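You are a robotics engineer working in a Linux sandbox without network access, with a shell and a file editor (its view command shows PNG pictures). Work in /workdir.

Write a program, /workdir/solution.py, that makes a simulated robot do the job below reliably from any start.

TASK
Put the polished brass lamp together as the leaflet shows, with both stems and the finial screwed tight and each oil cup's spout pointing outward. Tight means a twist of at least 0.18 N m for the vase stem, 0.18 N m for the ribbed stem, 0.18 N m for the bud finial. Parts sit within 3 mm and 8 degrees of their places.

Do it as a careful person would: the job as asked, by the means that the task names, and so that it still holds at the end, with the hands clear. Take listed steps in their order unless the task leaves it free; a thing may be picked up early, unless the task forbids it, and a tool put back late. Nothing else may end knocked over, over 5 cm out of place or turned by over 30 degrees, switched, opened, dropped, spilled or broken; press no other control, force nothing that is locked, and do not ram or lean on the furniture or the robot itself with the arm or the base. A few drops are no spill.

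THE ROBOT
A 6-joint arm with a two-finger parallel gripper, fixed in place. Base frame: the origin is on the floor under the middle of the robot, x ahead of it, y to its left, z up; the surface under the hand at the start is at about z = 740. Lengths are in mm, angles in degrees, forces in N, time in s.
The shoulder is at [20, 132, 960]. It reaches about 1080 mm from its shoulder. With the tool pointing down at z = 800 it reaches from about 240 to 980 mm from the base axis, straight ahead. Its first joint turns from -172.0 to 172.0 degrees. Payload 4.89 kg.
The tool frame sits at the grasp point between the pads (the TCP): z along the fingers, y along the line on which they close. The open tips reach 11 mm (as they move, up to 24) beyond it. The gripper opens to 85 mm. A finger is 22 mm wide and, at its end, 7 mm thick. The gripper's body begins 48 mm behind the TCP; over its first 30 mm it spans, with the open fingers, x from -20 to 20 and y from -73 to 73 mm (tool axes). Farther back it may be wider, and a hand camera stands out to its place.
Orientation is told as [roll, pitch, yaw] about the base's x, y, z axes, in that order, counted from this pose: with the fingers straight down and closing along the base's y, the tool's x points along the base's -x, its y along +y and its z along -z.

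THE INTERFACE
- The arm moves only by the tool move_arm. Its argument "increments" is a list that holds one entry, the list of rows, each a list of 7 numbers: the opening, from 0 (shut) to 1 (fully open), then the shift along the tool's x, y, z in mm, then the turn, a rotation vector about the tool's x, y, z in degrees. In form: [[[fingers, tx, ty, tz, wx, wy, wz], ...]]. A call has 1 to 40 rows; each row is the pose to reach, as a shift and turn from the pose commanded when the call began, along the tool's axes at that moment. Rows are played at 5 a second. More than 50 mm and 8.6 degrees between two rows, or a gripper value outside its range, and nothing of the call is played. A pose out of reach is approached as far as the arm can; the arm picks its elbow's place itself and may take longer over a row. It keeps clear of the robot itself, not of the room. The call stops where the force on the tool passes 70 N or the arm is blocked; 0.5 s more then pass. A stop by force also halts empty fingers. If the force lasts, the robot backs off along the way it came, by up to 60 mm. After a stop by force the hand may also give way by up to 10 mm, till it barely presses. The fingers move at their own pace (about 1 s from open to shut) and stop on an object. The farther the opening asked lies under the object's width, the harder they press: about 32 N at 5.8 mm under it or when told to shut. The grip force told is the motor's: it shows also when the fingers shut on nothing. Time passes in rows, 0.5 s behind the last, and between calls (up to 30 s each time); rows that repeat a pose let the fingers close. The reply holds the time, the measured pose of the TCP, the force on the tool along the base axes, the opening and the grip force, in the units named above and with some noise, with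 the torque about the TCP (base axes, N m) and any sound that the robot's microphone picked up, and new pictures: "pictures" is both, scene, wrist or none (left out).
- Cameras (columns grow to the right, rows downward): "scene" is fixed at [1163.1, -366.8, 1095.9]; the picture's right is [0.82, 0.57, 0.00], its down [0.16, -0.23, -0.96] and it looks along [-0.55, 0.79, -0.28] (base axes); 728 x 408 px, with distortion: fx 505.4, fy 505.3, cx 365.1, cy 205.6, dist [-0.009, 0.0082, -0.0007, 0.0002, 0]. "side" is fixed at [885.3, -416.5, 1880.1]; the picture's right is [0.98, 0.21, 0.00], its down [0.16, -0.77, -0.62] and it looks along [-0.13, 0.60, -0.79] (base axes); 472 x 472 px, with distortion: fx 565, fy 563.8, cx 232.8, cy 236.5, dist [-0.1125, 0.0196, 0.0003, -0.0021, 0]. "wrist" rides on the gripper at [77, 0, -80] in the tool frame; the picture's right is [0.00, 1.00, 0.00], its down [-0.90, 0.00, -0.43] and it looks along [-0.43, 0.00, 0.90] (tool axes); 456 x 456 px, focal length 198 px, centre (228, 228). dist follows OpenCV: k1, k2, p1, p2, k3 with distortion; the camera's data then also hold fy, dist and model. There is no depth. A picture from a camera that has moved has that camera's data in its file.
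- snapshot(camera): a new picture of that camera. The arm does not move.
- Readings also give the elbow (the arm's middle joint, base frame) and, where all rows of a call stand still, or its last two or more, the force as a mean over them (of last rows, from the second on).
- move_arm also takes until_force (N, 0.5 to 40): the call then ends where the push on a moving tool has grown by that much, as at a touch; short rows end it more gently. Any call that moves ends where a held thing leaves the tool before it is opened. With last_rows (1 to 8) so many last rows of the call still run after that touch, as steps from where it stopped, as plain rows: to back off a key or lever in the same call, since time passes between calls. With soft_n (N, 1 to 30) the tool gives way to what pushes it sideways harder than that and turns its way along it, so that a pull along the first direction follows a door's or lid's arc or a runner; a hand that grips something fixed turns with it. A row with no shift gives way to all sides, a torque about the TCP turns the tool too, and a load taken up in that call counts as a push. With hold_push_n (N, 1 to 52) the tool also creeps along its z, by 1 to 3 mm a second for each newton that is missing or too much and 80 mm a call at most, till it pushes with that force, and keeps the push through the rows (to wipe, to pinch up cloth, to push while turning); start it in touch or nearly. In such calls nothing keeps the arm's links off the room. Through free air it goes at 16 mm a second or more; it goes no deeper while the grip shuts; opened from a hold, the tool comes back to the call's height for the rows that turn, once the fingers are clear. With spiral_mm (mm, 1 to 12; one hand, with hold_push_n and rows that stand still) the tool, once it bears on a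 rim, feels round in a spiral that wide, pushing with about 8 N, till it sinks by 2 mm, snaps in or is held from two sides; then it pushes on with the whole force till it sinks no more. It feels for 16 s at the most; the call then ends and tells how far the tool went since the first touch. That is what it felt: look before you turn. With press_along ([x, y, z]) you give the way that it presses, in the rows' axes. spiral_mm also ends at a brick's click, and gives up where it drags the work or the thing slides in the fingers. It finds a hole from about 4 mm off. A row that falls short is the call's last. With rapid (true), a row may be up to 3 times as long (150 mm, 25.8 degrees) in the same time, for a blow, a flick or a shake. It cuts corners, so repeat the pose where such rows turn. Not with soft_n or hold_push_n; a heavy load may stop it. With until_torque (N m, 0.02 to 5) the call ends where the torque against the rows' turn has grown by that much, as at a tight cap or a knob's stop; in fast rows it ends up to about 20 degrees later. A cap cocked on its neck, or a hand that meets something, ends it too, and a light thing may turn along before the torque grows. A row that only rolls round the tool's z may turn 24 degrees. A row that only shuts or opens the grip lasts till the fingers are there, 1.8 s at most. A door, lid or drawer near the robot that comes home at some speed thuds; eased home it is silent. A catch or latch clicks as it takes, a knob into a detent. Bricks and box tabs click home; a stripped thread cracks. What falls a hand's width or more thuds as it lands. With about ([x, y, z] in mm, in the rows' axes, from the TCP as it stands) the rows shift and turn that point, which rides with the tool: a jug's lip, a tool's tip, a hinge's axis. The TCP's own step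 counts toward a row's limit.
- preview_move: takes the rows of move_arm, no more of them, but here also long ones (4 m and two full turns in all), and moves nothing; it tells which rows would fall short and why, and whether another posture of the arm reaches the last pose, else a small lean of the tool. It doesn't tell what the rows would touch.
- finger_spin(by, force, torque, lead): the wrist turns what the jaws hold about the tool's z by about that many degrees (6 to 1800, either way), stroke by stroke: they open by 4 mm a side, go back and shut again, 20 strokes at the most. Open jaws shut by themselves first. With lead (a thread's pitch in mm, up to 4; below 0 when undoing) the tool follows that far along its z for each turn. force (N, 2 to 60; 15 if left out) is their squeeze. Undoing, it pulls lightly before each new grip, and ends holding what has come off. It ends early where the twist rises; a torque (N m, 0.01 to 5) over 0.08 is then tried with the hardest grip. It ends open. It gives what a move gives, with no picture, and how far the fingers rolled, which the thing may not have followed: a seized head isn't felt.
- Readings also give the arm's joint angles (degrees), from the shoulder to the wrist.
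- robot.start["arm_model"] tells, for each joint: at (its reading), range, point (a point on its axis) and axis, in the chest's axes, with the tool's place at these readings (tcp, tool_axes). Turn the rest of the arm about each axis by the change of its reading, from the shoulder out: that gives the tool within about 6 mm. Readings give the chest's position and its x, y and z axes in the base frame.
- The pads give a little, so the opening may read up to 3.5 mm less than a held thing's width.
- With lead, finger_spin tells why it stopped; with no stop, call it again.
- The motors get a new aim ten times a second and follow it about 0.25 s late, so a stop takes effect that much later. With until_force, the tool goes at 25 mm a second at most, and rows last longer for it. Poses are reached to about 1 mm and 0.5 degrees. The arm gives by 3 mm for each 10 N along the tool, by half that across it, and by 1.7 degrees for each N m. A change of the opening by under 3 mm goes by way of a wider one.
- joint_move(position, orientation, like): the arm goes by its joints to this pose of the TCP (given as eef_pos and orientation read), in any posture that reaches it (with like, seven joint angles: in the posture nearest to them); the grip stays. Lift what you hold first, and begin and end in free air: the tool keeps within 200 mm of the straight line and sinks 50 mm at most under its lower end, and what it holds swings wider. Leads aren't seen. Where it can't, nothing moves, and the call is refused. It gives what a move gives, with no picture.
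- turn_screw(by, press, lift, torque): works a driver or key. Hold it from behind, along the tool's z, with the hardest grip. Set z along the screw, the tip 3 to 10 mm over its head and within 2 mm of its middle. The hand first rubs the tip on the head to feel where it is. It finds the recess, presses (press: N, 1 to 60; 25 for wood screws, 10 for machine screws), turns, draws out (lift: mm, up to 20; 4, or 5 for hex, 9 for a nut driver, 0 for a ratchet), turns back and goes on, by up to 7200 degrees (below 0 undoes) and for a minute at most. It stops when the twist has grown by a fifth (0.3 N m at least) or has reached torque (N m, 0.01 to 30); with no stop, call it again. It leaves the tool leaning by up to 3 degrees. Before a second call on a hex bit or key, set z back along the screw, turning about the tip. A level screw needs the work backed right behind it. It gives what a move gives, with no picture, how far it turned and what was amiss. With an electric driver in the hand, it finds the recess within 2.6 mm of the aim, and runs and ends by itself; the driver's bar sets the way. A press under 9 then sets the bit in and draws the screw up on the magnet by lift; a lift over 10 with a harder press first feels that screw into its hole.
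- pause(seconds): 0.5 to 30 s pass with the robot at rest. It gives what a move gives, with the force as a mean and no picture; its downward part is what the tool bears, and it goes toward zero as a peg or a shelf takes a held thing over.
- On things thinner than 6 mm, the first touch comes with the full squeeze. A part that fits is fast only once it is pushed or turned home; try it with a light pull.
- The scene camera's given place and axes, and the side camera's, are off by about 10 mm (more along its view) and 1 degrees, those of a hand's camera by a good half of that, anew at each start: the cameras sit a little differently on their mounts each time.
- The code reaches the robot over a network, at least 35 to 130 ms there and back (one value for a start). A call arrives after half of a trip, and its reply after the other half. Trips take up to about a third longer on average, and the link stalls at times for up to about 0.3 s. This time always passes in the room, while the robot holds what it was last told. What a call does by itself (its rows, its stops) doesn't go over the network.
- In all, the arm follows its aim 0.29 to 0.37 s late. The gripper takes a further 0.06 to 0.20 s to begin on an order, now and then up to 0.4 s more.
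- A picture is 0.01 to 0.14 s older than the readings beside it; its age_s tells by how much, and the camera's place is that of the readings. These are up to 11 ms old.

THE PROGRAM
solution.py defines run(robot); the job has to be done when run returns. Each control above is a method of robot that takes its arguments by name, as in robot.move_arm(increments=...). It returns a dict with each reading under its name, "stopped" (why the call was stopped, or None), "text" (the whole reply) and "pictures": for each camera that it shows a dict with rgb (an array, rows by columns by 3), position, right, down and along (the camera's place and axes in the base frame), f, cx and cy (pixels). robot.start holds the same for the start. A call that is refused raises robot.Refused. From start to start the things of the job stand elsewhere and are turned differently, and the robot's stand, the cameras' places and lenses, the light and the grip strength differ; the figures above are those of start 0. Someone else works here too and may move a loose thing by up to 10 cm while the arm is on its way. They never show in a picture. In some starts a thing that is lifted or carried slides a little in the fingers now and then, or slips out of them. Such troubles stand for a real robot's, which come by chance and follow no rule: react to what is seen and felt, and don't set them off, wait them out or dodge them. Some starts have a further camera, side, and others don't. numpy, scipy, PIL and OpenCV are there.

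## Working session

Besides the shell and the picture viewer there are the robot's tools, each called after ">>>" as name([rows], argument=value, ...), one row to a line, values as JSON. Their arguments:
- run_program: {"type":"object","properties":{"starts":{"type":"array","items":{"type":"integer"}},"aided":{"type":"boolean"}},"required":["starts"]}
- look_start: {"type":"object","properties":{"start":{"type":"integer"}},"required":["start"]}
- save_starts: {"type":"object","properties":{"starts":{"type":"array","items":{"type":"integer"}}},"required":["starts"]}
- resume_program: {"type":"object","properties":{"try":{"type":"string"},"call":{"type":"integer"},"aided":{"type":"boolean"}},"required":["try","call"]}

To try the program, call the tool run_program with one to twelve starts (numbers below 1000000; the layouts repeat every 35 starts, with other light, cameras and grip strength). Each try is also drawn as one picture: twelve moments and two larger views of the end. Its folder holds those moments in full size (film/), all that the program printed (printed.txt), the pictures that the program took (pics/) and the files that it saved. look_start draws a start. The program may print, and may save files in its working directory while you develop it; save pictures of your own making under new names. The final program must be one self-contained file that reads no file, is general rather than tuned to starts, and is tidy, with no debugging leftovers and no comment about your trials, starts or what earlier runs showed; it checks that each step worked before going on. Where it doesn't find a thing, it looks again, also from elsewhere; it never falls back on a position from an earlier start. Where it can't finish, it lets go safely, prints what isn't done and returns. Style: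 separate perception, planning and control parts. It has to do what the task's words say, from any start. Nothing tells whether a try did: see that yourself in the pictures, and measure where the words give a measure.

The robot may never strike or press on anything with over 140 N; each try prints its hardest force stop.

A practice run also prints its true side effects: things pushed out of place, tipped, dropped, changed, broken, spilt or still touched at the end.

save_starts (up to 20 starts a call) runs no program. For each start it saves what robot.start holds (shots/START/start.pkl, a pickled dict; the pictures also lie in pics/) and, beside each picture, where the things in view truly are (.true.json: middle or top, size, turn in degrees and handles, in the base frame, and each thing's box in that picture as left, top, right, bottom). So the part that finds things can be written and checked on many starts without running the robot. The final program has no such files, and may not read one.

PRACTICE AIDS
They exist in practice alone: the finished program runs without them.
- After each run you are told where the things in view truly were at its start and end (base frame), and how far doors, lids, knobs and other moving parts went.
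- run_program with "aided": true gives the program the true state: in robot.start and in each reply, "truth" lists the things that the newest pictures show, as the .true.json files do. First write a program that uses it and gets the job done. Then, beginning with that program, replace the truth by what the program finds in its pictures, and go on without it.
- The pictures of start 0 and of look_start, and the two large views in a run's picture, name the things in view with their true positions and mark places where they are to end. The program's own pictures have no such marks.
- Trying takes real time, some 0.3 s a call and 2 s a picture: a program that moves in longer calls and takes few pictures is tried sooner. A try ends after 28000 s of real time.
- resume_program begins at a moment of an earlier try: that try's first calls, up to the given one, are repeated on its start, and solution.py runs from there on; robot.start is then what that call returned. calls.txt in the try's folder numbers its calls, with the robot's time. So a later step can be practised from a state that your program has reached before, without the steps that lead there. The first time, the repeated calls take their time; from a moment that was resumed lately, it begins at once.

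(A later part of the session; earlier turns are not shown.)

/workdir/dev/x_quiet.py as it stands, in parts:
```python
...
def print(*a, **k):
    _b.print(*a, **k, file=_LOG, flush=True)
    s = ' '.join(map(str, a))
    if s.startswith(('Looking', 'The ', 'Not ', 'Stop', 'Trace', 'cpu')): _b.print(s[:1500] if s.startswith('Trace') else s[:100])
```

>>> run_program(starts=[100,101,102,103,104,105,106,107,108,109,110,111])

```text
start 100: the program ran to its end; ended at 1295 s after 423 calls; force stops 0; side effects: none; picture: runs/027_start100/film.png
truly, at the start (base frame, mm): lamp foot middle [717.0, 574.0, 779.0], turned 27.0 degrees; drip plate middle [307.0, 485.0, 751.0], turned -118.0 degrees; large bead middle [337.0, 692.0, 747.0], turned -131.0 degrees; five-armed ring middle [529.0, 663.0, 751.0], turned -47.0 degrees; oil cup middle [591.0, 335.0, 754.0], turned 134.0 degrees; oil cup middle [486.0, 524.0, 754.0], turned 78.0 degrees; oil cup middle [821.0, 276.0, 754.0], turned -95.0 degrees; oil cup middle [889.0, 143.0, 754.0], turned -102.0 degrees; oil cup middle [660.0, 207.0, 754.0], turned -128.0 degrees; lipped bowl middle [801.0, 433.0, 752.0], turned -51.0 degrees; small bead middle [945.0, 404.0, 746.0], turned -15.0 degrees; vase stem middle [400.0, 612.0, 781.0], turned -130.0 degrees; ribbed stem middle [428.0, 760.0, 785.0], turned 165.0 degrees; bud finial middle [863.0, 543.0, 761.0], turned -127.0 degrees
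truly, at the end (base frame, mm): lamp foot middle [688.0, 548.0, 779.0], turned 24.0 degrees; drip plate middle [688.0, 548.0, 783.0], turned -140.0 degrees; large bead middle [689.0, 548.0, 801.0], turned -162.0 degrees; five-armed ring middle [682.0, 545.0, 870.0], turned -66.0 degrees; oil cup middle [723.0, 609.0, 879.0], turned 151.0 degrees; oil cup middle [756.0, 534.0, 879.0], turned 79.0 degrees; oil cup middle [640.0, 600.0, 879.0], turned -137.0 degrees; oil cup middle [623.0, 519.0, 879.0], turned -66.0 degrees; oil cup middle [696.0, 478.0, 879.0], turned 7.0 degrees; lipped bowl middle [688.0, 549.0, 938.0], turned -65.0 degrees; small bead middle [687.0, 548.0, 956.0], turned 1.0 degrees; vase stem middle [688.0, 548.0, 850.0], turned -177.0 degrees; ribbed stem middle [688.0, 548.0, 926.0], turned 114.0 degrees; bud finial middle [688.0, 548.0, 983.0], turned -160.0 degrees
The vase stem is screwed down to 0.50 N m.
The ribbed stem is screwed down to 0.50 N m.
Looking again: the place of the oil cup is out of reach
The bud finial is screwed down to 0.50 N m.
The lamp is together.

start 101: the program ran to its end; ended at 1094 s after 314 calls; force stops 0; side effects: none; picture: runs/027_start101/film.png
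truly, at the start (base frame, mm): lamp foot middle [731.0, 88.0, 779.0], turned -43.0 degrees; drip plate middle [512.0, 141.0, 751.0], turned -19.0 degrees; large bead middle [454.0, 450.0, 747.0], turned 160.0 degrees; five-armed ring middle [750.0, 302.0, 751.0], turned -100.0 degrees; oil cup middle [677.0, -288.0, 754.0], turned -172.0 degrees; oil cup middle [624.0, -117.0, 754.0], turned 129.0 degrees; oil cup middle [849.0, -398.0, 754.0], turned -12.0 degrees; oil cup middle [721.0, -478.0, 754.0], turned -179.0 degrees; oil cup middle [508.0, -79.0, 754.0], turned -173.0 degrees; lipped bowl middle [772.0, -140.0, 752.0], turned 125.0 degrees; small bead middle [576.0, 6.0, 746.0], turned 5.0 degrees; vase stem middle [656.0, 451.0, 781.0], turned 141.0 degrees; ribbed stem middle [874.0, 342.0, 785.0], turned -163.0 degrees; bud finial middle [543.0, -265.0, 761.0], turned -177.0 degrees; leaflet middle [978.0, -34.0, 873.0], turned -89.0 degrees
truly, at the end (base frame, mm): lamp foot middle [731.0, 88.0, 779.0], turned -43.0 degrees; drip plate middle [732.0, 88.0, 783.0], turned -19.0 degrees; large bead middle [732.0, 88.0, 801.0], turned 120.0 degrees; five-armed ring middle [725.0, 88.0, 870.0], turned -94.0 degrees; oil cup middle [661.0, 93.0, 879.0], turned -94.0 degrees; oil cup middle [705.0, 22.0, 879.0], turned -22.0 degrees; oil cup middle [785.0, 43.0, 879.0], turned 50.0 degrees; oil cup middle [714.0, 157.0, 879.0], turned -166.0 degrees; oil cup middle [790.0, 125.0, 879.0], turned 122.0 degrees; lipped bowl middle [732.0, 87.0, 938.0], turned 126.0 degrees; small bead middle [731.0, 87.0, 956.0], turned 14.0 degrees; vase stem middle [731.0, 88.0, 850.0], turned 82.0 degrees; ribbed stem middle [731.0, 88.0, 926.0], turned 150.0 degrees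; bud finial middle [731.0, 88.0, 983.0], turned -173.0 degrees
The vase stem is screwed down to 0.50 N m.
The ribbed stem is screwed down to 0.50 N m.
The bud finial is screwed down to 0.50 N m.
The lamp is together.

start 102: the program ran to its end; ended at 1265 s after 421 calls; force stops 0; side effects: none; picture: runs/027_start102/film.png
truly, at the start (base frame, mm): lamp foot middle [585.0, 379.0, 779.0], turned -155.0 degrees; drip plate middle [382.0, 440.0, 751.0], turned -47.0 degrees; large bead middle [172.0, 530.0, 747.0], turned 128.0 degrees; five-armed ring middle [508.0, 583.0, 751.0], turned -145.0 degrees; oil cup middle [500.0, 257.0, 754.0], turned 90.0 degrees; oil cup middle [758.0, -48.0, 754.0], turned 98.0 degrees; oil cup middle [699.0, 153.0, 754.0], turned 170.0 degrees; oil cup middle [877.0, 111.0, 754.0], turned -146.0 degrees; oil cup middle [720.0, 439.0, 754.0], turned -138.0 degrees; lipped bowl middle [786.0, 304.0, 752.0], turned -55.0 degrees; small bead middle [814.0, 64.0, 746.0], turned 18.0 degrees; vase stem middle [283.0, 316.0, 781.0], turned -56.0 degrees; ribbed stem middle [524.0, 782.0, 785.0], turned 33.0 degrees; bud finial middle [1046.0, 224.0, 761.0], turned 63.0 degrees
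truly, at the end (base frame, mm): lamp foot middle [585.0, 379.0, 779.0], turned -155.0 degrees; drip plate middle [586.0, 380.0, 783.0], turned -67.0 degrees; large bead middle [585.0, 379.0, 801.0], turned 92.0 degrees; five-armed ring middle [581.0, 383.0, 870.0], turned -134.0 degrees; oil cup middle [523.0, 346.0, 879.0], turned -63.0 degrees; oil cup middle [655.0, 368.0, 879.0], turned 82.0 degrees; oil cup middle [617.0, 442.0, 879.0], turned 154.0 degrees; oil cup middle [535.0, 428.0, 879.0], turned -134.0 degrees; oil cup middle [598.0, 309.0, 879.0], turned 10.0 degrees; lipped bowl middle [585.0, 379.0, 938.0], turned -56.0 degrees; small bead middle [584.0, 379.0, 956.0], turned 49.0 degrees; vase stem middle [585.0, 379.0, 850.0], turned -92.0 degrees; ribbed stem middle [585.0, 379.0, 926.0], turned -18.0 degrees; bud finial middle [585.0, 379.0, 983.0], turned 51.0 degrees
The vase stem is screwed down to 0.50 N m.
The ribbed stem is screwed down to 0.50 N m.
The bud finial is screwed down to 0.50 N m.
The lamp is together.

start 103: the program ran to its end; ended at 1156 s after 358 calls; force stops 0; side effects: none; picture: runs/027_start103/film.png
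truly, at the start (base frame, mm): lamp foot middle [594.0, 587.0, 779.0], turned -25.0 degrees; drip plate middle [259.0, 356.0, 751.0], turned 55.0 degrees; large bead middle [155.0, 611.0, 747.0], turned -130.0 degrees; five-armed ring middle [418.0, 762.0, 751.0], turned 125.0 degrees; oil cup middle [805.0, 258.0, 754.0], turned 21.0 degrees; oil cup middle [480.0, 496.0, 754.0], turned 121.0 degrees; oil cup middle [623.0, 188.0, 754.0], turned 148.0 degrees; oil cup middle [745.0, 137.0, 754.0], turned -34.0 degrees; oil cup middle [527.0, 398.0, 754.0], turned 135.0 degrees; lipped bowl middle [720.0, 464.0, 752.0], turned 12.0 degrees; small bead middle [909.0, 424.0, 746.0], turned -162.0 degrees; vase stem middle [251.0, 683.0, 781.0], turned 165.0 degrees; ribbed stem middle [267.0, 781.0, 785.0], turned -66.0 degrees; bud finial middle [732.0, 335.0, 761.0], turned 140.0 degrees
truly, at the end (base frame, mm): lamp foot middle [594.0, 587.0, 779.0], turned -25.0 degrees; drip plate middle [594.0, 588.0, 783.0], turned 56.0 degrees; large bead middle [594.0, 588.0, 801.0], turned -159.0 degrees; five-armed ring middle [601.0, 588.0, 870.0], turned 92.0 degrees; oil cup middle [665.0, 591.0, 879.0], turned 92.0 degrees; oil cup middle [539.0, 544.0, 879.0], turned -51.0 degrees; oil cup middle [613.0, 656.0, 879.0], turned 164.0 degrees; oil cup middle [619.0, 521.0, 879.0], turned 20.0 degrees; oil cup middle [536.0, 627.0, 879.0], turned -124.0 degrees; lipped bowl middle [594.0, 588.0, 938.0], turned 24.0 degrees; small bead middle [594.0, 587.0, 956.0], turned -143.0 degrees; vase stem middle [594.0, 587.0, 850.0], turned 110.0 degrees; ribbed stem middle [594.0, 587.0, 926.0], turned -117.0 degrees; bud finial middle [594.0, 587.0, 983.0], turned 128.0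 degrees
The vase stem is screwed down to 0.50 N m.
The ribbed stem is screwed down to 0.50 N m.
The bud finial is screwed down to 0.50 N m.
The lamp is together.

start 104: the program ran to its end; ended at 1255 s after 400 calls; force stops 0; side effects: none; picture: runs/027_start104/film.png
truly, at the start (base frame, mm): lamp foot middle [544.0, 568.0, 779.0], turned -148.0 degrees; drip plate middle [253.0, 496.0, 751.0], turned -28.0 degrees; large bead middle [141.0, 617.0, 747.0], turned 143.0 degrees; five-armed ring middle [378.0, 707.0, 751.0], turned 131.0 degrees; oil cup middle [766.0, 409.0, 754.0], turned 173.0 degrees; oil cup middle [515.0, 310.0, 754.0], turned 148.0 degrees; oil cup middle [737.0, 259.0, 754.0], turned 28.0 degrees; oil cup middle [886.0, 321.0, 754.0], turned -154.0 degrees; oil cup middle [762.0, 172.0, 754.0], turned -132.0 degrees; lipped bowl middle [399.0, 402.0, 752.0], turned -92.0 degrees; small bead middle [685.0, 485.0, 746.0], turned -114.0 degrees; vase stem middle [172.0, 803.0, 781.0], turned -26.0 degrees; ribbed stem middle [288.0, 837.0, 785.0], turned -67.0 degrees; bud finial middle [568.0, 60.0, 761.0], turned 21.0 degrees
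truly, at the end (base frame, mm): lamp foot middle [544.0, 568.0, 779.0], turned -148.0 degrees; drip plate middle [543.0, 568.0, 783.0], turned -49.0 degrees; large bead middle [544.0, 569.0, 801.0], turned 94.0 degrees; five-armed ring middle [551.0, 569.0, 870.0], turned 93.0 degrees; oil cup middle [490.0, 524.0, 879.0], turned -50.0 degrees; oil cup middle [615.0, 573.0, 879.0], turned 93.0 degrees; oil cup middle [570.0, 503.0, 879.0], turned 21.0 degrees; oil cup middle [562.0, 637.0, 879.0], turned 166.0 degrees; oil cup middle [486.0, 606.0, 879.0], turned -123.0 degrees; lipped bowl middle [545.0, 569.0, 938.0], turned -119.0 degrees; small bead middle [545.0, 568.0, 956.0], turned -104.0 degrees; vase stem middle [544.0, 568.0, 850.0], turned -78.0 degrees; ribbed stem middle [544.0, 568.0, 926.0], turned -119.0 degrees; bud finial middle [544.0, 568.0, 983.0], turned 48.0 degrees
Looking again: the large bead is not where it was
The vase stem is screwed down to 0.50 N m.
The ribbed stem is screwed down to 0.50 N m.
Looking again: the part has slipped in the fingers, or out of them
The bud finial is screwed down to 0.46 N m.
The lamp is together.

start 105: the program ran to its end; ended at 1241 s after 401 calls; force stops 0; side effects: none; picture: runs/027_start105/film.png
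truly, at the start (base frame, mm): lamp foot middle [693.0, 515.0, 779.0], turned -37.0 degrees; drip plate middle [486.0, 378.0, 751.0], turned -39.0 degrees; large bead middle [357.0, 483.0, 747.0], turned 135.0 degrees; five-armed ring middle [593.0, 689.0, 751.0], turned 130.0 degrees; oil cup middle [730.0, 311.0, 754.0], turned -155.0 degrees; oil cup middle [1020.0, 155.0, 754.0], turned -33.0 degrees; oil cup middle [894.0, 91.0, 754.0], turned -30.0 degrees; oil cup middle [622.0, 188.0, 754.0], turned -152.0 degrees; oil cup middle [618.0, 312.0, 754.0], turned 20.0 degrees; lipped bowl middle [893.0, 506.0, 752.0], turned -49.0 degrees; small bead middle [775.0, 230.0, 746.0], turned 118.0 degrees; vase stem middle [516.0, 791.0, 781.0], turned 56.0 degrees; ribbed stem middle [442.0, 733.0, 785.0], turned 121.0 degrees; bud finial middle [677.0, 252.0, 761.0], turned -149.0 degrees
truly, at the end (base frame, mm): lamp foot middle [693.0, 514.0, 779.0], turned -38.0 degrees; drip plate middle [694.0, 514.0, 783.0], turned -43.0 degrees; large bead middle [694.0, 514.0, 801.0], turned 114.0 degrees; five-armed ring middle [700.0, 514.0, 870.0], turned 79.0 degrees; oil cup middle [729.0, 576.0, 879.0], turned 151.0 degrees; oil cup middle [703.0, 445.0, 879.0], turned 6.0 degrees; oil cup middle [630.0, 485.0, 879.0], turned -66.0 degrees; oil cup middle [646.0, 566.0, 879.0], turned -138.0 degrees; oil cup middle [763.0, 501.0, 879.0], turned 77.0 degrees; lipped bowl middle [692.0, 514.0, 938.0], turned -62.0 degrees; small bead middle [693.0, 514.0, 956.0], turned 137.0 degrees; vase stem middle [693.0, 514.0, 850.0], turned 15.0 degrees; ribbed stem middle [693.0, 514.0, 926.0], turned 73.0 degrees; bud finial middle [693.0, 514.0, 983.0], turned -159.0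 degrees
Looking again: the oil cup is not under the hand
The vase stem is screwed down to 0.50 N m.
The ribbed stem is screwed down to 0.50 N m.
The bud finial is screwed down to 0.50 N m.
The lamp is together.

start 106: the program ran to its end; ended at 1300 s after 432 calls; force stops 0; side effects: none; picture: runs/027_start106/film.png
truly, at the start (base frame, mm): lamp foot middle [572.0, 558.0, 779.0], turned -37.0 degrees; drip plate middle [253.0, 512.0, 751.0], turned 173.0 degrees; large bead middle [148.0, 772.0, 747.0], turned -103.0 degrees; five-armed ring middle [457.0, 759.0, 751.0], turned 47.0 degrees; oil cup middle [700.0, 616.0, 754.0], turned 37.0 degrees; oil cup middle [716.0, 388.0, 754.0], turned -78.0 degrees; oil cup middle [728.0, 505.0, 754.0], turned -64.0 degrees; oil cup middle [745.0, 224.0, 754.0], turned -4.0 degrees; oil cup middle [441.0, 380.0, 754.0], turned -166.0 degrees; lipped bowl middle [488.0, 281.0, 752.0], turned 30.0 degrees; small bead middle [881.0, 385.0, 746.0], turned 17.0 degrees; vase stem middle [514.0, 443.0, 781.0], turned -90.0 degrees; ribbed stem middle [376.0, 888.0, 785.0], turned 158.0 degrees; bud finial middle [872.0, 317.0, 761.0], turned 34.0 degrees
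truly, at the end (base frame, mm): lamp foot middle [572.0, 558.0, 779.0], turned -37.0 degrees; drip plate middle [572.0, 558.0, 783.0], turned 152.0 degrees; large bead middle [573.0, 558.0, 801.0], turned -144.0 degrees; five-armed ring middle [575.0, 552.0, 870.0], turned 22.0 degrees; oil cup middle [644.0, 563.0, 879.0], turned 94.0 degrees; oil cup middle [513.0, 595.0, 879.0], turned -122.0 degrees; oil cup middle [519.0, 513.0, 879.0], turned -51.0 degrees; oil cup middle [599.0, 493.0, 879.0], turned 21.0 degrees; oil cup middle [590.0, 626.0, 879.0], turned 165.0 degrees; lipped bowl middle [572.0, 558.0, 938.0], turned 26.0 degrees; small bead middle [573.0, 559.0, 956.0], turned 41.0 degrees; vase stem middle [572.0, 558.0, 850.0], turned -104.0 degrees; ribbed stem middle [572.0, 558.0, 926.0], turned 107.0 degrees; bud finial middle [572.0, 558.0, 983.0], turned 19.0 degrees
The vase stem is screwed down to 0.50 N m.
The ribbed stem is screwed down to 0.50 N m.
Looking again: something has been moved near the oil cup
The bud finial is screwed down to 0.50 N m.
The lamp is together.

start 107: the program ran to its end; ended at 1356 s after 423 calls; force stops 0; side effects: none; picture: runs/027_start107/film.png
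truly, at the start (base frame, mm): lamp foot middle [752.0, 535.0, 779.0], turned -107.0 degrees; drip plate middle [424.0, 460.0, 751.0], turned 95.0 degrees; large bead middle [318.0, 709.0, 747.0], turned -94.0 degrees; five-armed ring middle [548.0, 629.0, 751.0], turned 46.0 degrees; oil cup middle [886.0, 211.0, 754.0], turned -100.0 degrees; oil cup middle [1014.0, 276.0, 754.0], turned 160.0 degrees; oil cup middle [791.0, 257.0, 754.0], turned -91.0 degrees; oil cup middle [663.0, 338.0, 754.0], turned 13.0 degrees; oil cup middle [966.0, 352.0, 754.0], turned 66.0 degrees; lipped bowl middle [844.0, 392.0, 752.0], turned -54.0 degrees; small bead middle [675.0, 419.0, 746.0], turned -136.0 degrees; vase stem middle [534.0, 804.0, 781.0], turned 148.0 degrees; ribbed stem middle [412.0, 829.0, 785.0], turned -7.0 degrees; bud finial middle [776.0, 116.0, 761.0], turned -168.0 degrees
truly, at the end (base frame, mm): lamp foot middle [718.0, 509.0, 779.0], turned -105.0 degrees; drip plate middle [719.0, 508.0, 783.0], turned 86.0 degrees; large bead middle [719.0, 509.0, 801.0], turned -123.0 degrees; five-armed ring middle [719.0, 503.0, 870.0], turned 13.0 degrees; oil cup middle [664.0, 555.0, 879.0], turned -131.0 degrees; oil cup middle [745.0, 574.0, 879.0], turned 157.0 degrees; oil cup middle [658.0, 472.0, 879.0], turned -58.0 degrees; oil cup middle [734.0, 441.0, 879.0], turned 13.0 degrees; oil cup middle [788.0, 503.0, 879.0], turned 85.0 degrees; lipped bowl middle [719.0, 509.0, 938.0], turned -54.0 degrees; small bead middle [719.0, 508.0, 956.0], turned -134.0 degrees; vase stem middle [718.0, 509.0, 850.0], turned 101.0 degrees; ribbed stem middle [718.0, 509.0, 926.0], turned -60.0 degrees; bud finial middle [718.0, 509.0, 983.0], turned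 -169.0 degrees
Looking again: something has been moved near the oil cup
The vase stem is screwed down to 0.50 N m.
The ribbed stem is screwed down to 0.50 N m.
The bud finial is screwed down to 0.50 N m.
The lamp is together.

start 108: the program ran to its end; ended at 1097 s after 346 calls; force stops 0; side effects: none; picture: runs/027_start108/film.png
truly, at the start (base frame, mm): lamp foot middle [642.0, 512.0, 779.0], turned -143.0 degrees; drip plate middle [418.0, 540.0, 751.0], turned -46.0 degrees; large bead middle [333.0, 641.0, 747.0], turned 55.0 degrees; five-armed ring middle [549.0, 686.0, 751.0], turned -60.0 degrees; oil cup middle [460.0, 377.0, 754.0], turned -35.0 degrees; oil cup middle [591.0, 150.0, 754.0], turned 71.0 degrees; oil cup middle [809.0, 226.0, 754.0], turned -28.0 degrees; oil cup middle [610.0, 315.0, 754.0], turned 115.0 degrees; oil cup middle [724.0, 30.0, 754.0], turned 2.0 degrees; lipped bowl middle [901.0, 364.0, 752.0], turned 150.0 degrees; small bead middle [763.0, 168.0, 746.0], turned -169.0 degrees; vase stem middle [235.0, 663.0, 781.0], turned -13.0 degrees; ribbed stem middle [371.0, 802.0, 785.0], turned -130.0 degrees; bud finial middle [930.0, 141.0, 761.0], turned -29.0 degrees
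truly, at the end (base frame, mm): lamp foot middle [641.0, 512.0, 779.0], turned -141.0 degrees; drip plate middle [641.0, 513.0, 783.0], turned -54.0 degrees; large bead middle [641.0, 512.0, 801.0], turned 38.0 degrees; five-armed ring middle [636.0, 509.0, 870.0], turned -58.0 degrees; oil cup middle [581.0, 475.0, 879.0], turned -58.0 degrees; oil cup middle [588.0, 558.0, 879.0], turned -130.0 degrees; oil cup middle [658.0, 444.0, 879.0], turned 14.0 degrees; oil cup middle [667.0, 578.0, 879.0], turned 158.0 degrees; oil cup middle [711.0, 508.0, 879.0], turned 86.0 degrees; lipped bowl middle [642.0, 513.0, 938.0], turned 160.0 degrees; small bead middle [641.0, 512.0, 956.0], turned -140.0 degrees; vase stem middle [641.0, 512.0, 850.0], turned -69.0 degrees; ribbed stem middle [641.0, 512.0, 926.0], turned 171.0 degrees; bud finial middle [641.0, 512.0, 983.0], turned -36.0 degrees
The vase stem is screwed down to 0.50 N m.
The ribbed stem is screwed down to 0.50 N m.
The bud finial is screwed down to 0.50 N m.
The lamp is together.

start 109: the program ran to its end; ended at 1274 s after 410 calls; force stops 0; side effects: none; picture: runs/027_start109/film.png
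truly, at the start (base frame, mm): lamp foot middle [655.0, 385.0, 779.0], turned -154.0 degrees; drip plate middle [406.0, 509.0, 751.0], turned -42.0 degrees; large bead middle [488.0, 678.0, 747.0], turned 27.0 degrees; five-armed ring middle [355.0, 796.0, 751.0], turned 125.0 degrees; oil cup middle [774.0, 307.0, 754.0], turned 129.0 degrees; oil cup middle [962.0, 140.0, 754.0], turned 16.0 degrees; oil cup middle [699.0, 96.0, 754.0], turned -105.0 degrees; oil cup middle [751.0, 486.0, 754.0], turned 76.0 degrees; oil cup middle [898.0, 259.0, 754.0], turned 132.0 degrees; lipped bowl middle [519.0, 290.0, 752.0], turned 71.0 degrees; small bead middle [787.0, 178.0, 746.0], turned -36.0 degrees; vase stem middle [244.0, 523.0, 781.0], turned -126.0 degrees; ribbed stem middle [633.0, 886.0, 785.0], turned -145.0 degrees; bud finial middle [850.0, 432.0, 761.0], turned 142.0 degrees
truly, at the end (base frame, mm): lamp foot middle [655.0, 384.0, 779.0], turned -155.0 degrees; drip plate middle [655.0, 385.0, 783.0], turned -62.0 degrees; large bead middle [655.0, 384.0, 801.0], turned -4.0 degrees; five-armed ring middle [661.0, 382.0, 870.0], turned 74.0 degrees; oil cup middle [589.0, 359.0, 879.0], turned -70.0 degrees; oil cup middle [722.0, 364.0, 879.0], turned 74.0 degrees; oil cup middle [611.0, 439.0, 879.0], turned -142.0 degrees; oil cup middle [657.0, 314.0, 879.0], turned 2.0 degrees; oil cup middle [694.0, 442.0, 879.0], turned 146.0 degrees; lipped bowl middle [655.0, 385.0, 938.0], turned 77.0 degrees; small bead middle [655.0, 384.0, 956.0], turned -19.0 degrees; vase stem middle [655.0, 384.0, 850.0], turned -178.0 degrees; ribbed stem middle [655.0, 384.0, 926.0], turned 161.0 degrees; bud finial middle [655.0, 384.0, 983.0], turned 106.0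 degrees
The vase stem is screwed down to 0.50 N m.
The ribbed stem is screwed down to 0.50 N m.
The bud finial is screwed down to 0.50 N m.
The lamp is together.

start 110: the program ran to its end; ended at 1435 s after 438 calls; force stops 0; side effects: none; picture: runs/027_start110/film.png
truly, at the start (base frame, mm): lamp foot middle [719.0, 538.0, 779.0], turned -38.0 degrees; drip plate middle [294.0, 473.0, 751.0], turned -28.0 degrees; large bead middle [313.0, 776.0, 747.0], turned 55.0 degrees; five-armed ring middle [476.0, 633.0, 751.0], turned 141.0 degrees; oil cup middle [974.0, 375.0, 754.0], turned -72.0 degrees; oil cup middle [483.0, 432.0, 754.0], turned -170.0 degrees; oil cup middle [669.0, 262.0, 754.0], turned 111.0 degrees; oil cup middle [567.0, 502.0, 754.0], turned -94.0 degrees; oil cup middle [628.0, 396.0, 754.0], turned -153.0 degrees; lipped bowl middle [808.0, 388.0, 752.0], turned -118.0 degrees; small bead middle [699.0, 108.0, 746.0], turned 27.0 degrees; vase stem middle [544.0, 920.0, 781.0], turned -89.0 degrees; ribbed stem middle [436.0, 768.0, 785.0], turned 39.0 degrees; bud finial middle [735.0, 184.0, 761.0], turned 15.0 degrees
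truly, at the end (base frame, mm): lamp foot middle [706.0, 527.0, 779.0], turned -38.0 degrees; drip plate middle [707.0, 527.0, 783.0], turned -48.0 degrees; large bead middle [707.0, 527.0, 801.0], turned 29.0 degrees; five-armed ring middle [708.0, 532.0, 870.0], turned 154.0 degrees; oil cup middle [643.0, 494.0, 879.0], turned -62.0 degrees; oil cup middle [737.0, 590.0, 879.0], turned 153.0 degrees; oil cup middle [775.0, 517.0, 879.0], turned 82.0 degrees; oil cup middle [656.0, 576.0, 879.0], turned -136.0 degrees; oil cup middle [718.0, 457.0, 879.0], turned 9.0 degrees; lipped bowl middle [705.0, 527.0, 938.0], turned -132.0 degrees; small bead middle [706.0, 528.0, 956.0], turned 54.0 degrees; vase stem middle [706.0, 527.0, 850.0], turned -136.0 degrees; ribbed stem middle [706.0, 527.0, 926.0], turned -3.0 degrees; bud finial middle [706.0, 527.0, 983.0], turned 8.0 degrees
The vase stem is screwed down to 0.50 N m.
The ribbed stem is screwed down to 0.50 N m.
The bud finial is screwed down to 0.44 N m.
The lamp is together.

start 111: the program ran to its end; ended at 1393 s after 474 calls; force stops 0; side effects: none; picture: runs/027_start111/film.png
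truly, at the start (base frame, mm): lamp foot middle [561.0, 553.0, 779.0], turned -42.0 degrees; drip plate middle [277.0, 546.0, 751.0], turned 52.0 degrees; large bead middle [189.0, 822.0, 747.0], turned -49.0 degrees; five-armed ring middle [467.0, 800.0, 751.0], turned -20.0 degrees; oil cup middle [694.0, 496.0, 754.0], turned 123.0 degrees; oil cup middle [756.0, 426.0, 754.0], turned -147.0 degrees; oil cup middle [755.0, 307.0, 754.0], turned 4.0 degrees; oil cup middle [425.0, 593.0, 754.0], turned -35.0 degrees; oil cup middle [895.0, 478.0, 754.0], turned -17.0 degrees; lipped bowl middle [779.0, 578.0, 752.0], turned -162.0 degrees; small bead middle [615.0, 342.0, 746.0], turned -97.0 degrees; vase stem middle [279.0, 836.0, 781.0], turned 116.0 degrees; ribbed stem middle [155.0, 673.0, 785.0], turned -57.0 degrees; bud finial middle [842.0, 398.0, 761.0], turned 108.0 degrees
truly, at the end (base frame, mm): lamp foot middle [561.0, 553.0, 779.0], turned -43.0 degrees; drip plate middle [561.0, 553.0, 783.0], turned 34.0 degrees; large bead middle [562.0, 553.0, 801.0], turned -80.0 degrees; five-armed ring middle [556.0, 550.0, 870.0], turned -54.0 degrees; oil cup middle [583.0, 486.0, 879.0], turned 17.0 degrees; oil cup middle [504.0, 595.0, 879.0], turned -127.0 degrees; oil cup middle [631.0, 552.0, 879.0], turned 89.0 degrees; oil cup middle [584.0, 620.0, 879.0], turned 161.0 degrees; oil cup middle [504.0, 512.0, 879.0], turned -55.0 degrees; lipped bowl middle [560.0, 553.0, 938.0], turned -122.0 degrees; small bead middle [561.0, 553.0, 956.0], turned -77.0 degrees; vase stem middle [561.0, 553.0, 850.0], turned 61.0 degrees; ribbed stem middle [561.0, 553.0, 926.0], turned -115.0 degrees; bud finial middle [561.0, 553.0, 983.0], turned 96.0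 degrees
Looking again: the part has slipped in the fingers, or out of them
The vase stem is screwed down to 0.50 N m.
Looking again: the part has slipped in the fingers, or out of them
Looking again: stopped in row 3: the held thing left the tool; the commanded pose is now the measured one
The ribbed stem is screwed down to 0.50 N m.
The bud finial is screwed down to 0.50 N m.
The lamp is together.
```

```bash
cd /workdir && ls runs/027_start100 && ls runs/027_start100/film | head -30 && ls tools dev && head -c 600 runs/027_start100/printed.txt; tail -5 runs/027_start100/calls.txt | cut -c1-300
```

```text
calls.txt
film
film.png
pics
printed.txt
solution.py
00_0s.png
01_43s.png
02_71s.png
03_118s.png
04_170s.png
05_216s.png
06_309s.png
07_479s.png
08_723s.png
09_997s.png
10_1152s.png
11_1295s.png
dev:
base.py
cal1.py
debug.py
ex1.py
ex2.py
ex3.py
ex4.py
ex5.py
fit2.py
lib.py
mk_worlds.py
mock.py
shapefit.py
t_crown.py
t_kin.py
unw.py
vis.py
x_drop.py
x_probe.py
x_quiet.py
x_survey.py
x_tight.py
x_tip.py
x_trace.py
x_twist.py

tools:
ed.py
log.sh
mont.py
The vase stem is screwed down to 0.50 N m.
The ribbed stem is screwed down to 0.50 N m.
Looking again: the place of the oil cup is out of reach
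The bud finial is screwed down to 0.50 N m.
The lamp is together.
419 1285.8 s snapshot
420 1288.9 s move_arm
421 1289.0 s snapshot
422 1290.4 s move_arm
423 1295.2 s move_arm
```

View /workdir/runs/027_start100/film.png

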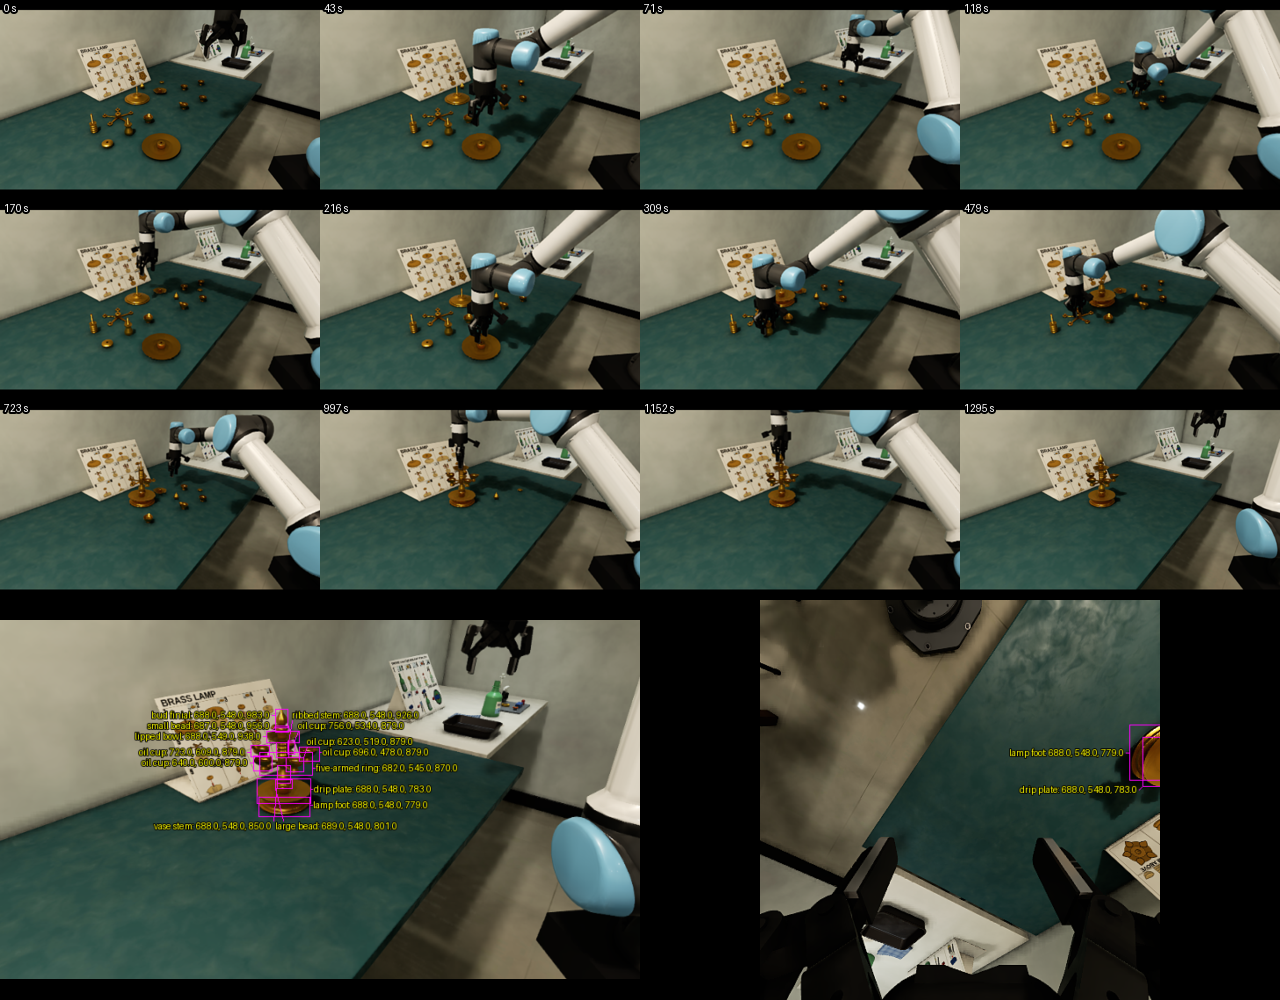

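```bash
cd /workdir && cat > tools/endcheck.py <<'EOF'
"""endcheck.py FILE: each line = start, then x y z yaw for foot, plate, large bead, ring, 5 cups, bowl, small bead, vase, ribbed, finial"""
import sys, numpy as np
Z=[779,783,801,870]+[879]*5+[938,956,850,926,983]
w=lambda a,p=360:(a+p/2)%p-p/2
for line in open(sys.argv[1]):
    v=[float(x) for x in line.replace(',',' ').split()]
    if not v: continue
    s,a=int(v[0]),np.array(v[1:]).reshape(14,4)
    ax=a[0,:2]; d=a[:,:2]-ax; r=np.hypot(*d.T)
    cups=a[4:9]; b=np.degrees(np.arctan2(d[4:9,1],d[4:9,0]))
    print(s,'dz max',np.abs(a[:,2]-Z).max(),'| off axis max %.1f'%r[[1,2,9,10,11,12,13]].max(),'| ring %.1f'%r[3],
      '| cup r %.1f..%.1f'%(r[4:9].min(),r[4:9].max()),'| spout vs outward %.1f'%np.abs(w(cups[:,3]-90-b)).max(),
      '| vs arm %.0f'%np.abs(w(cups[:,3]-a[3,3],72)).max(),'| bowl-ring %.0f'%w(a[9,3]-a[3,3],72))
EOF
cat > tmp/end027.txt <<'EOF'
100 688 548 779 24, 688 548 783 -140, 689 548 801 -162, 682 545 870 -66, 723 609 879 151, 756 534 879 79, 640 600 879 -137, 623 519 879 -66, 696 478 879 7, 688 549 938 -65, 687 548 956 1, 688 548 850 -177, 688 548 926 114, 688 548 983 -160
101 731 88 779 -43, 732 88 783 -19, 732 88 801 120, 725 88 870 -94, 661 93 879 -94, 705 22 879 -22, 785 43 879 50, 714 157 879 -166, 790 125 879 122, 732 87 938 126, 731 87 956 14, 731 88 850 82, 731 88 926 150, 731 88 983 -173
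102 585 379 779 -155, 586 380 783 -67, 585 379 801 92, 581 383 870 -134, 523 346 879 -63, 655 368 879 82, 617 442 879 154, 535 428 879 -134, 598 309 879 10, 585 379 938 -56, 584 379 956 49, 585 379 850 -92, 585 379 926 -18, 585 379 983 51
103 594 587 779 -25, 594 588 783 56, 594 588 801 -159, 601 588 870 92, 665 591 879 92, 539 544 879 -51, 613 656 879 164, 619 521 879 20, 536 627 879 -124, 594 588 938 24, 594 587 956 -143, 594 587 850 110, 594 587 926 -117, 594 587 983 128
104 544 568 779 -148, 543 568 783 -49, 544 569 801 94, 551 569 870 93, 490 524 879 -50, 615 573 879 93, 570 503 879 21, 562 637 879 166, 486 606 879 -123, 545 569 938 -119, 545 568 956 -104, 544 568 850 -78, 544 568 926 -119, 544 568 983 48
105 693 514 779 -38, 694 514 783 -43, 694 514 801 114, 700 514 870 79, 729 576 879 151, 703 445 879 6, 630 485 879 -66, 646 566 879 -138, 763 501 879 77, 692 514 938 -62, 693 514 956 137, 693 514 850 15, 693 514 926 73, 693 514 983 -159
106 572 558 779 -37, 572 558 783 152, 573 558 801 -144, 575 552 870 22, 644 563 879 94, 513 595 879 -122, 519 513 879 -51, 599 493 879 21, 590 626 879 165, 572 558 938 26, 573 559 956 41, 572 558 850 -104, 572 558 926 107, 572 558 983 19
107 718 509 779 -105, 719 508 783 86, 719 509 801 -123, 719 503 870 13, 664 555 879 -131, 745 574 879 157, 658 472 879 -58, 734 441 879 13, 788 503 879 85, 719 509 938 -54, 719 508 956 -134, 718 509 850 101, 718 509 926 -60, 718 509 983 -169
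108 641 512 779 -141, 641 513 783 -54, 641 512 801 38, 636 509 870 -58, 581 475 879 -58, 588 558 879 -130, 658 444 879 14, 667 578 879 158, 711 508 879 86, 642 513 938 160, 641 512 956 -140, 641 512 850 -69, 641 512 926 171, 641 512 983 -36
109 655 384 779 -155, 655 385 783 -62, 655 384 801 -4, 661 382 870 74, 589 359 879 -70, 722 364 879 74, 611 439 879 -142, 657 314 879 2, 694 442 879 146, 655 385 938 77, 655 384 956 -19, 655 384 850 -178, 655 384 926 161, 655 384 983 106
110 706 527 779 -38, 707 527 783 -48, 707 527 801 29, 708 532 870 154, 643 494 879 -62, 737 590 879 153, 775 517 879 82, 656 576 879 -136, 718 457 879 9, 705 527 938 -132, 706 528 956 54, 706 527 850 -136, 706 527 926 -3, 706 527 983 8
111 561 553 779 -43, 561 553 783 34, 562 553 801 -80, 556 550 870 -54, 583 486 879 17, 504 595 879 -127, 631 552 879 89, 584 620 879 161, 504 512 879 -55, 560 553 938 -122, 561 553 956 -77, 561 553 850 61, 561 553 926 -115, 561 553 983 96
EOF
python tools/endcheck.py tmp/end027.txt
python - <<'EOF'
import glob
from PIL import Image, ImageDraw
ims=[]
for s in range(100,112):
    f=sorted(glob.glob(f'/workdir/runs/027_start{s}/film/*.png'))[-1]
    im=Image.open(f).convert('RGB'); print(im.size,end=' ')
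    im=im.resize((520,int(520*im.size[1]/im.size[0]))); ImageDraw.Draw(im).text((4,4),str(s),fill='red'); ims.append(im)
H=max(i.size[1] for i in ims)
M=Image.new('RGB',(520*3,H*4))
for k,i in enumerate(ims): M.paste(i,(520*(k%3),H*(k//3)))
M.save('/workdir/tmp/ends027.png')
EOF
```

```text
100 dz max 0.0 | off axis max 1.0 | ring 6.7 | cup r 69.4..71.2 | spout vs outward 0.8 | vs arm 1 | bowl-ring 1
101 dz max 0.0 | off axis max 1.4 | ring 6.0 | cup r 69.6..71.1 | spout vs outward 0.5 | vs arm 0 | bowl-ring 4
102 dz max 0.0 | off axis max 1.4 | ring 5.7 | cup r 70.0..71.2 | spout vs outward 1.0 | vs arm 1 | bowl-ring 6
103 dz max 0.0 | off axis max 1.0 | ring 7.1 | cup r 69.8..71.6 | spout vs outward 1.2 | vs arm 1 | bowl-ring 4
104 dz max 0.0 | off axis max 1.4 | ring 7.1 | cup r 69.3..71.3 | spout vs outward 1.0 | vs arm 1 | bowl-ring 4
105 dz max 0.0 | off axis max 1.0 | ring 7.0 | cup r 69.4..71.7 | spout vs outward 2.5 | vs arm 2 | bowl-ring 3
106 dz max 0.0 | off axis max 1.4 | ring 6.7 | cup r 69.5..72.2 | spout vs outward 1.6 | vs arm 1 | bowl-ring 4
107 dz max 0.0 | off axis max 1.4 | ring 6.1 | cup r 69.9..70.9 | spout vs outward 0.6 | vs arm 1 | bowl-ring 5
108 dz max 0.0 | off axis max 1.4 | ring 5.8 | cup r 70.1..70.9 | spout vs outward 1.0 | vs arm 0 | bowl-ring 2
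109 dz max 0.0 | off axis max 1.0 | ring 6.3 | cup r 69.9..70.6 | spout vs outward 0.7 | vs arm 0 | bowl-ring 3
110 dz max 0.0 | off axis max 1.0 | ring 5.4 | cup r 69.7..71.1 | spout vs outward 1.6 | vs arm 2 | bowl-ring 2
111 dz max 0.0 | off axis max 1.0 | ring 5.8 | cup r 70.0..70.8 | spout vs outward 1.2 | vs arm 1 | bowl-ring 4
(640, 400) (640, 400) (640, 400) (640, 400) (640, 400) (640, 400) (640, 400) (640, 400) (640, 400) (640, 400) (640, 400) (640, 400) 
```

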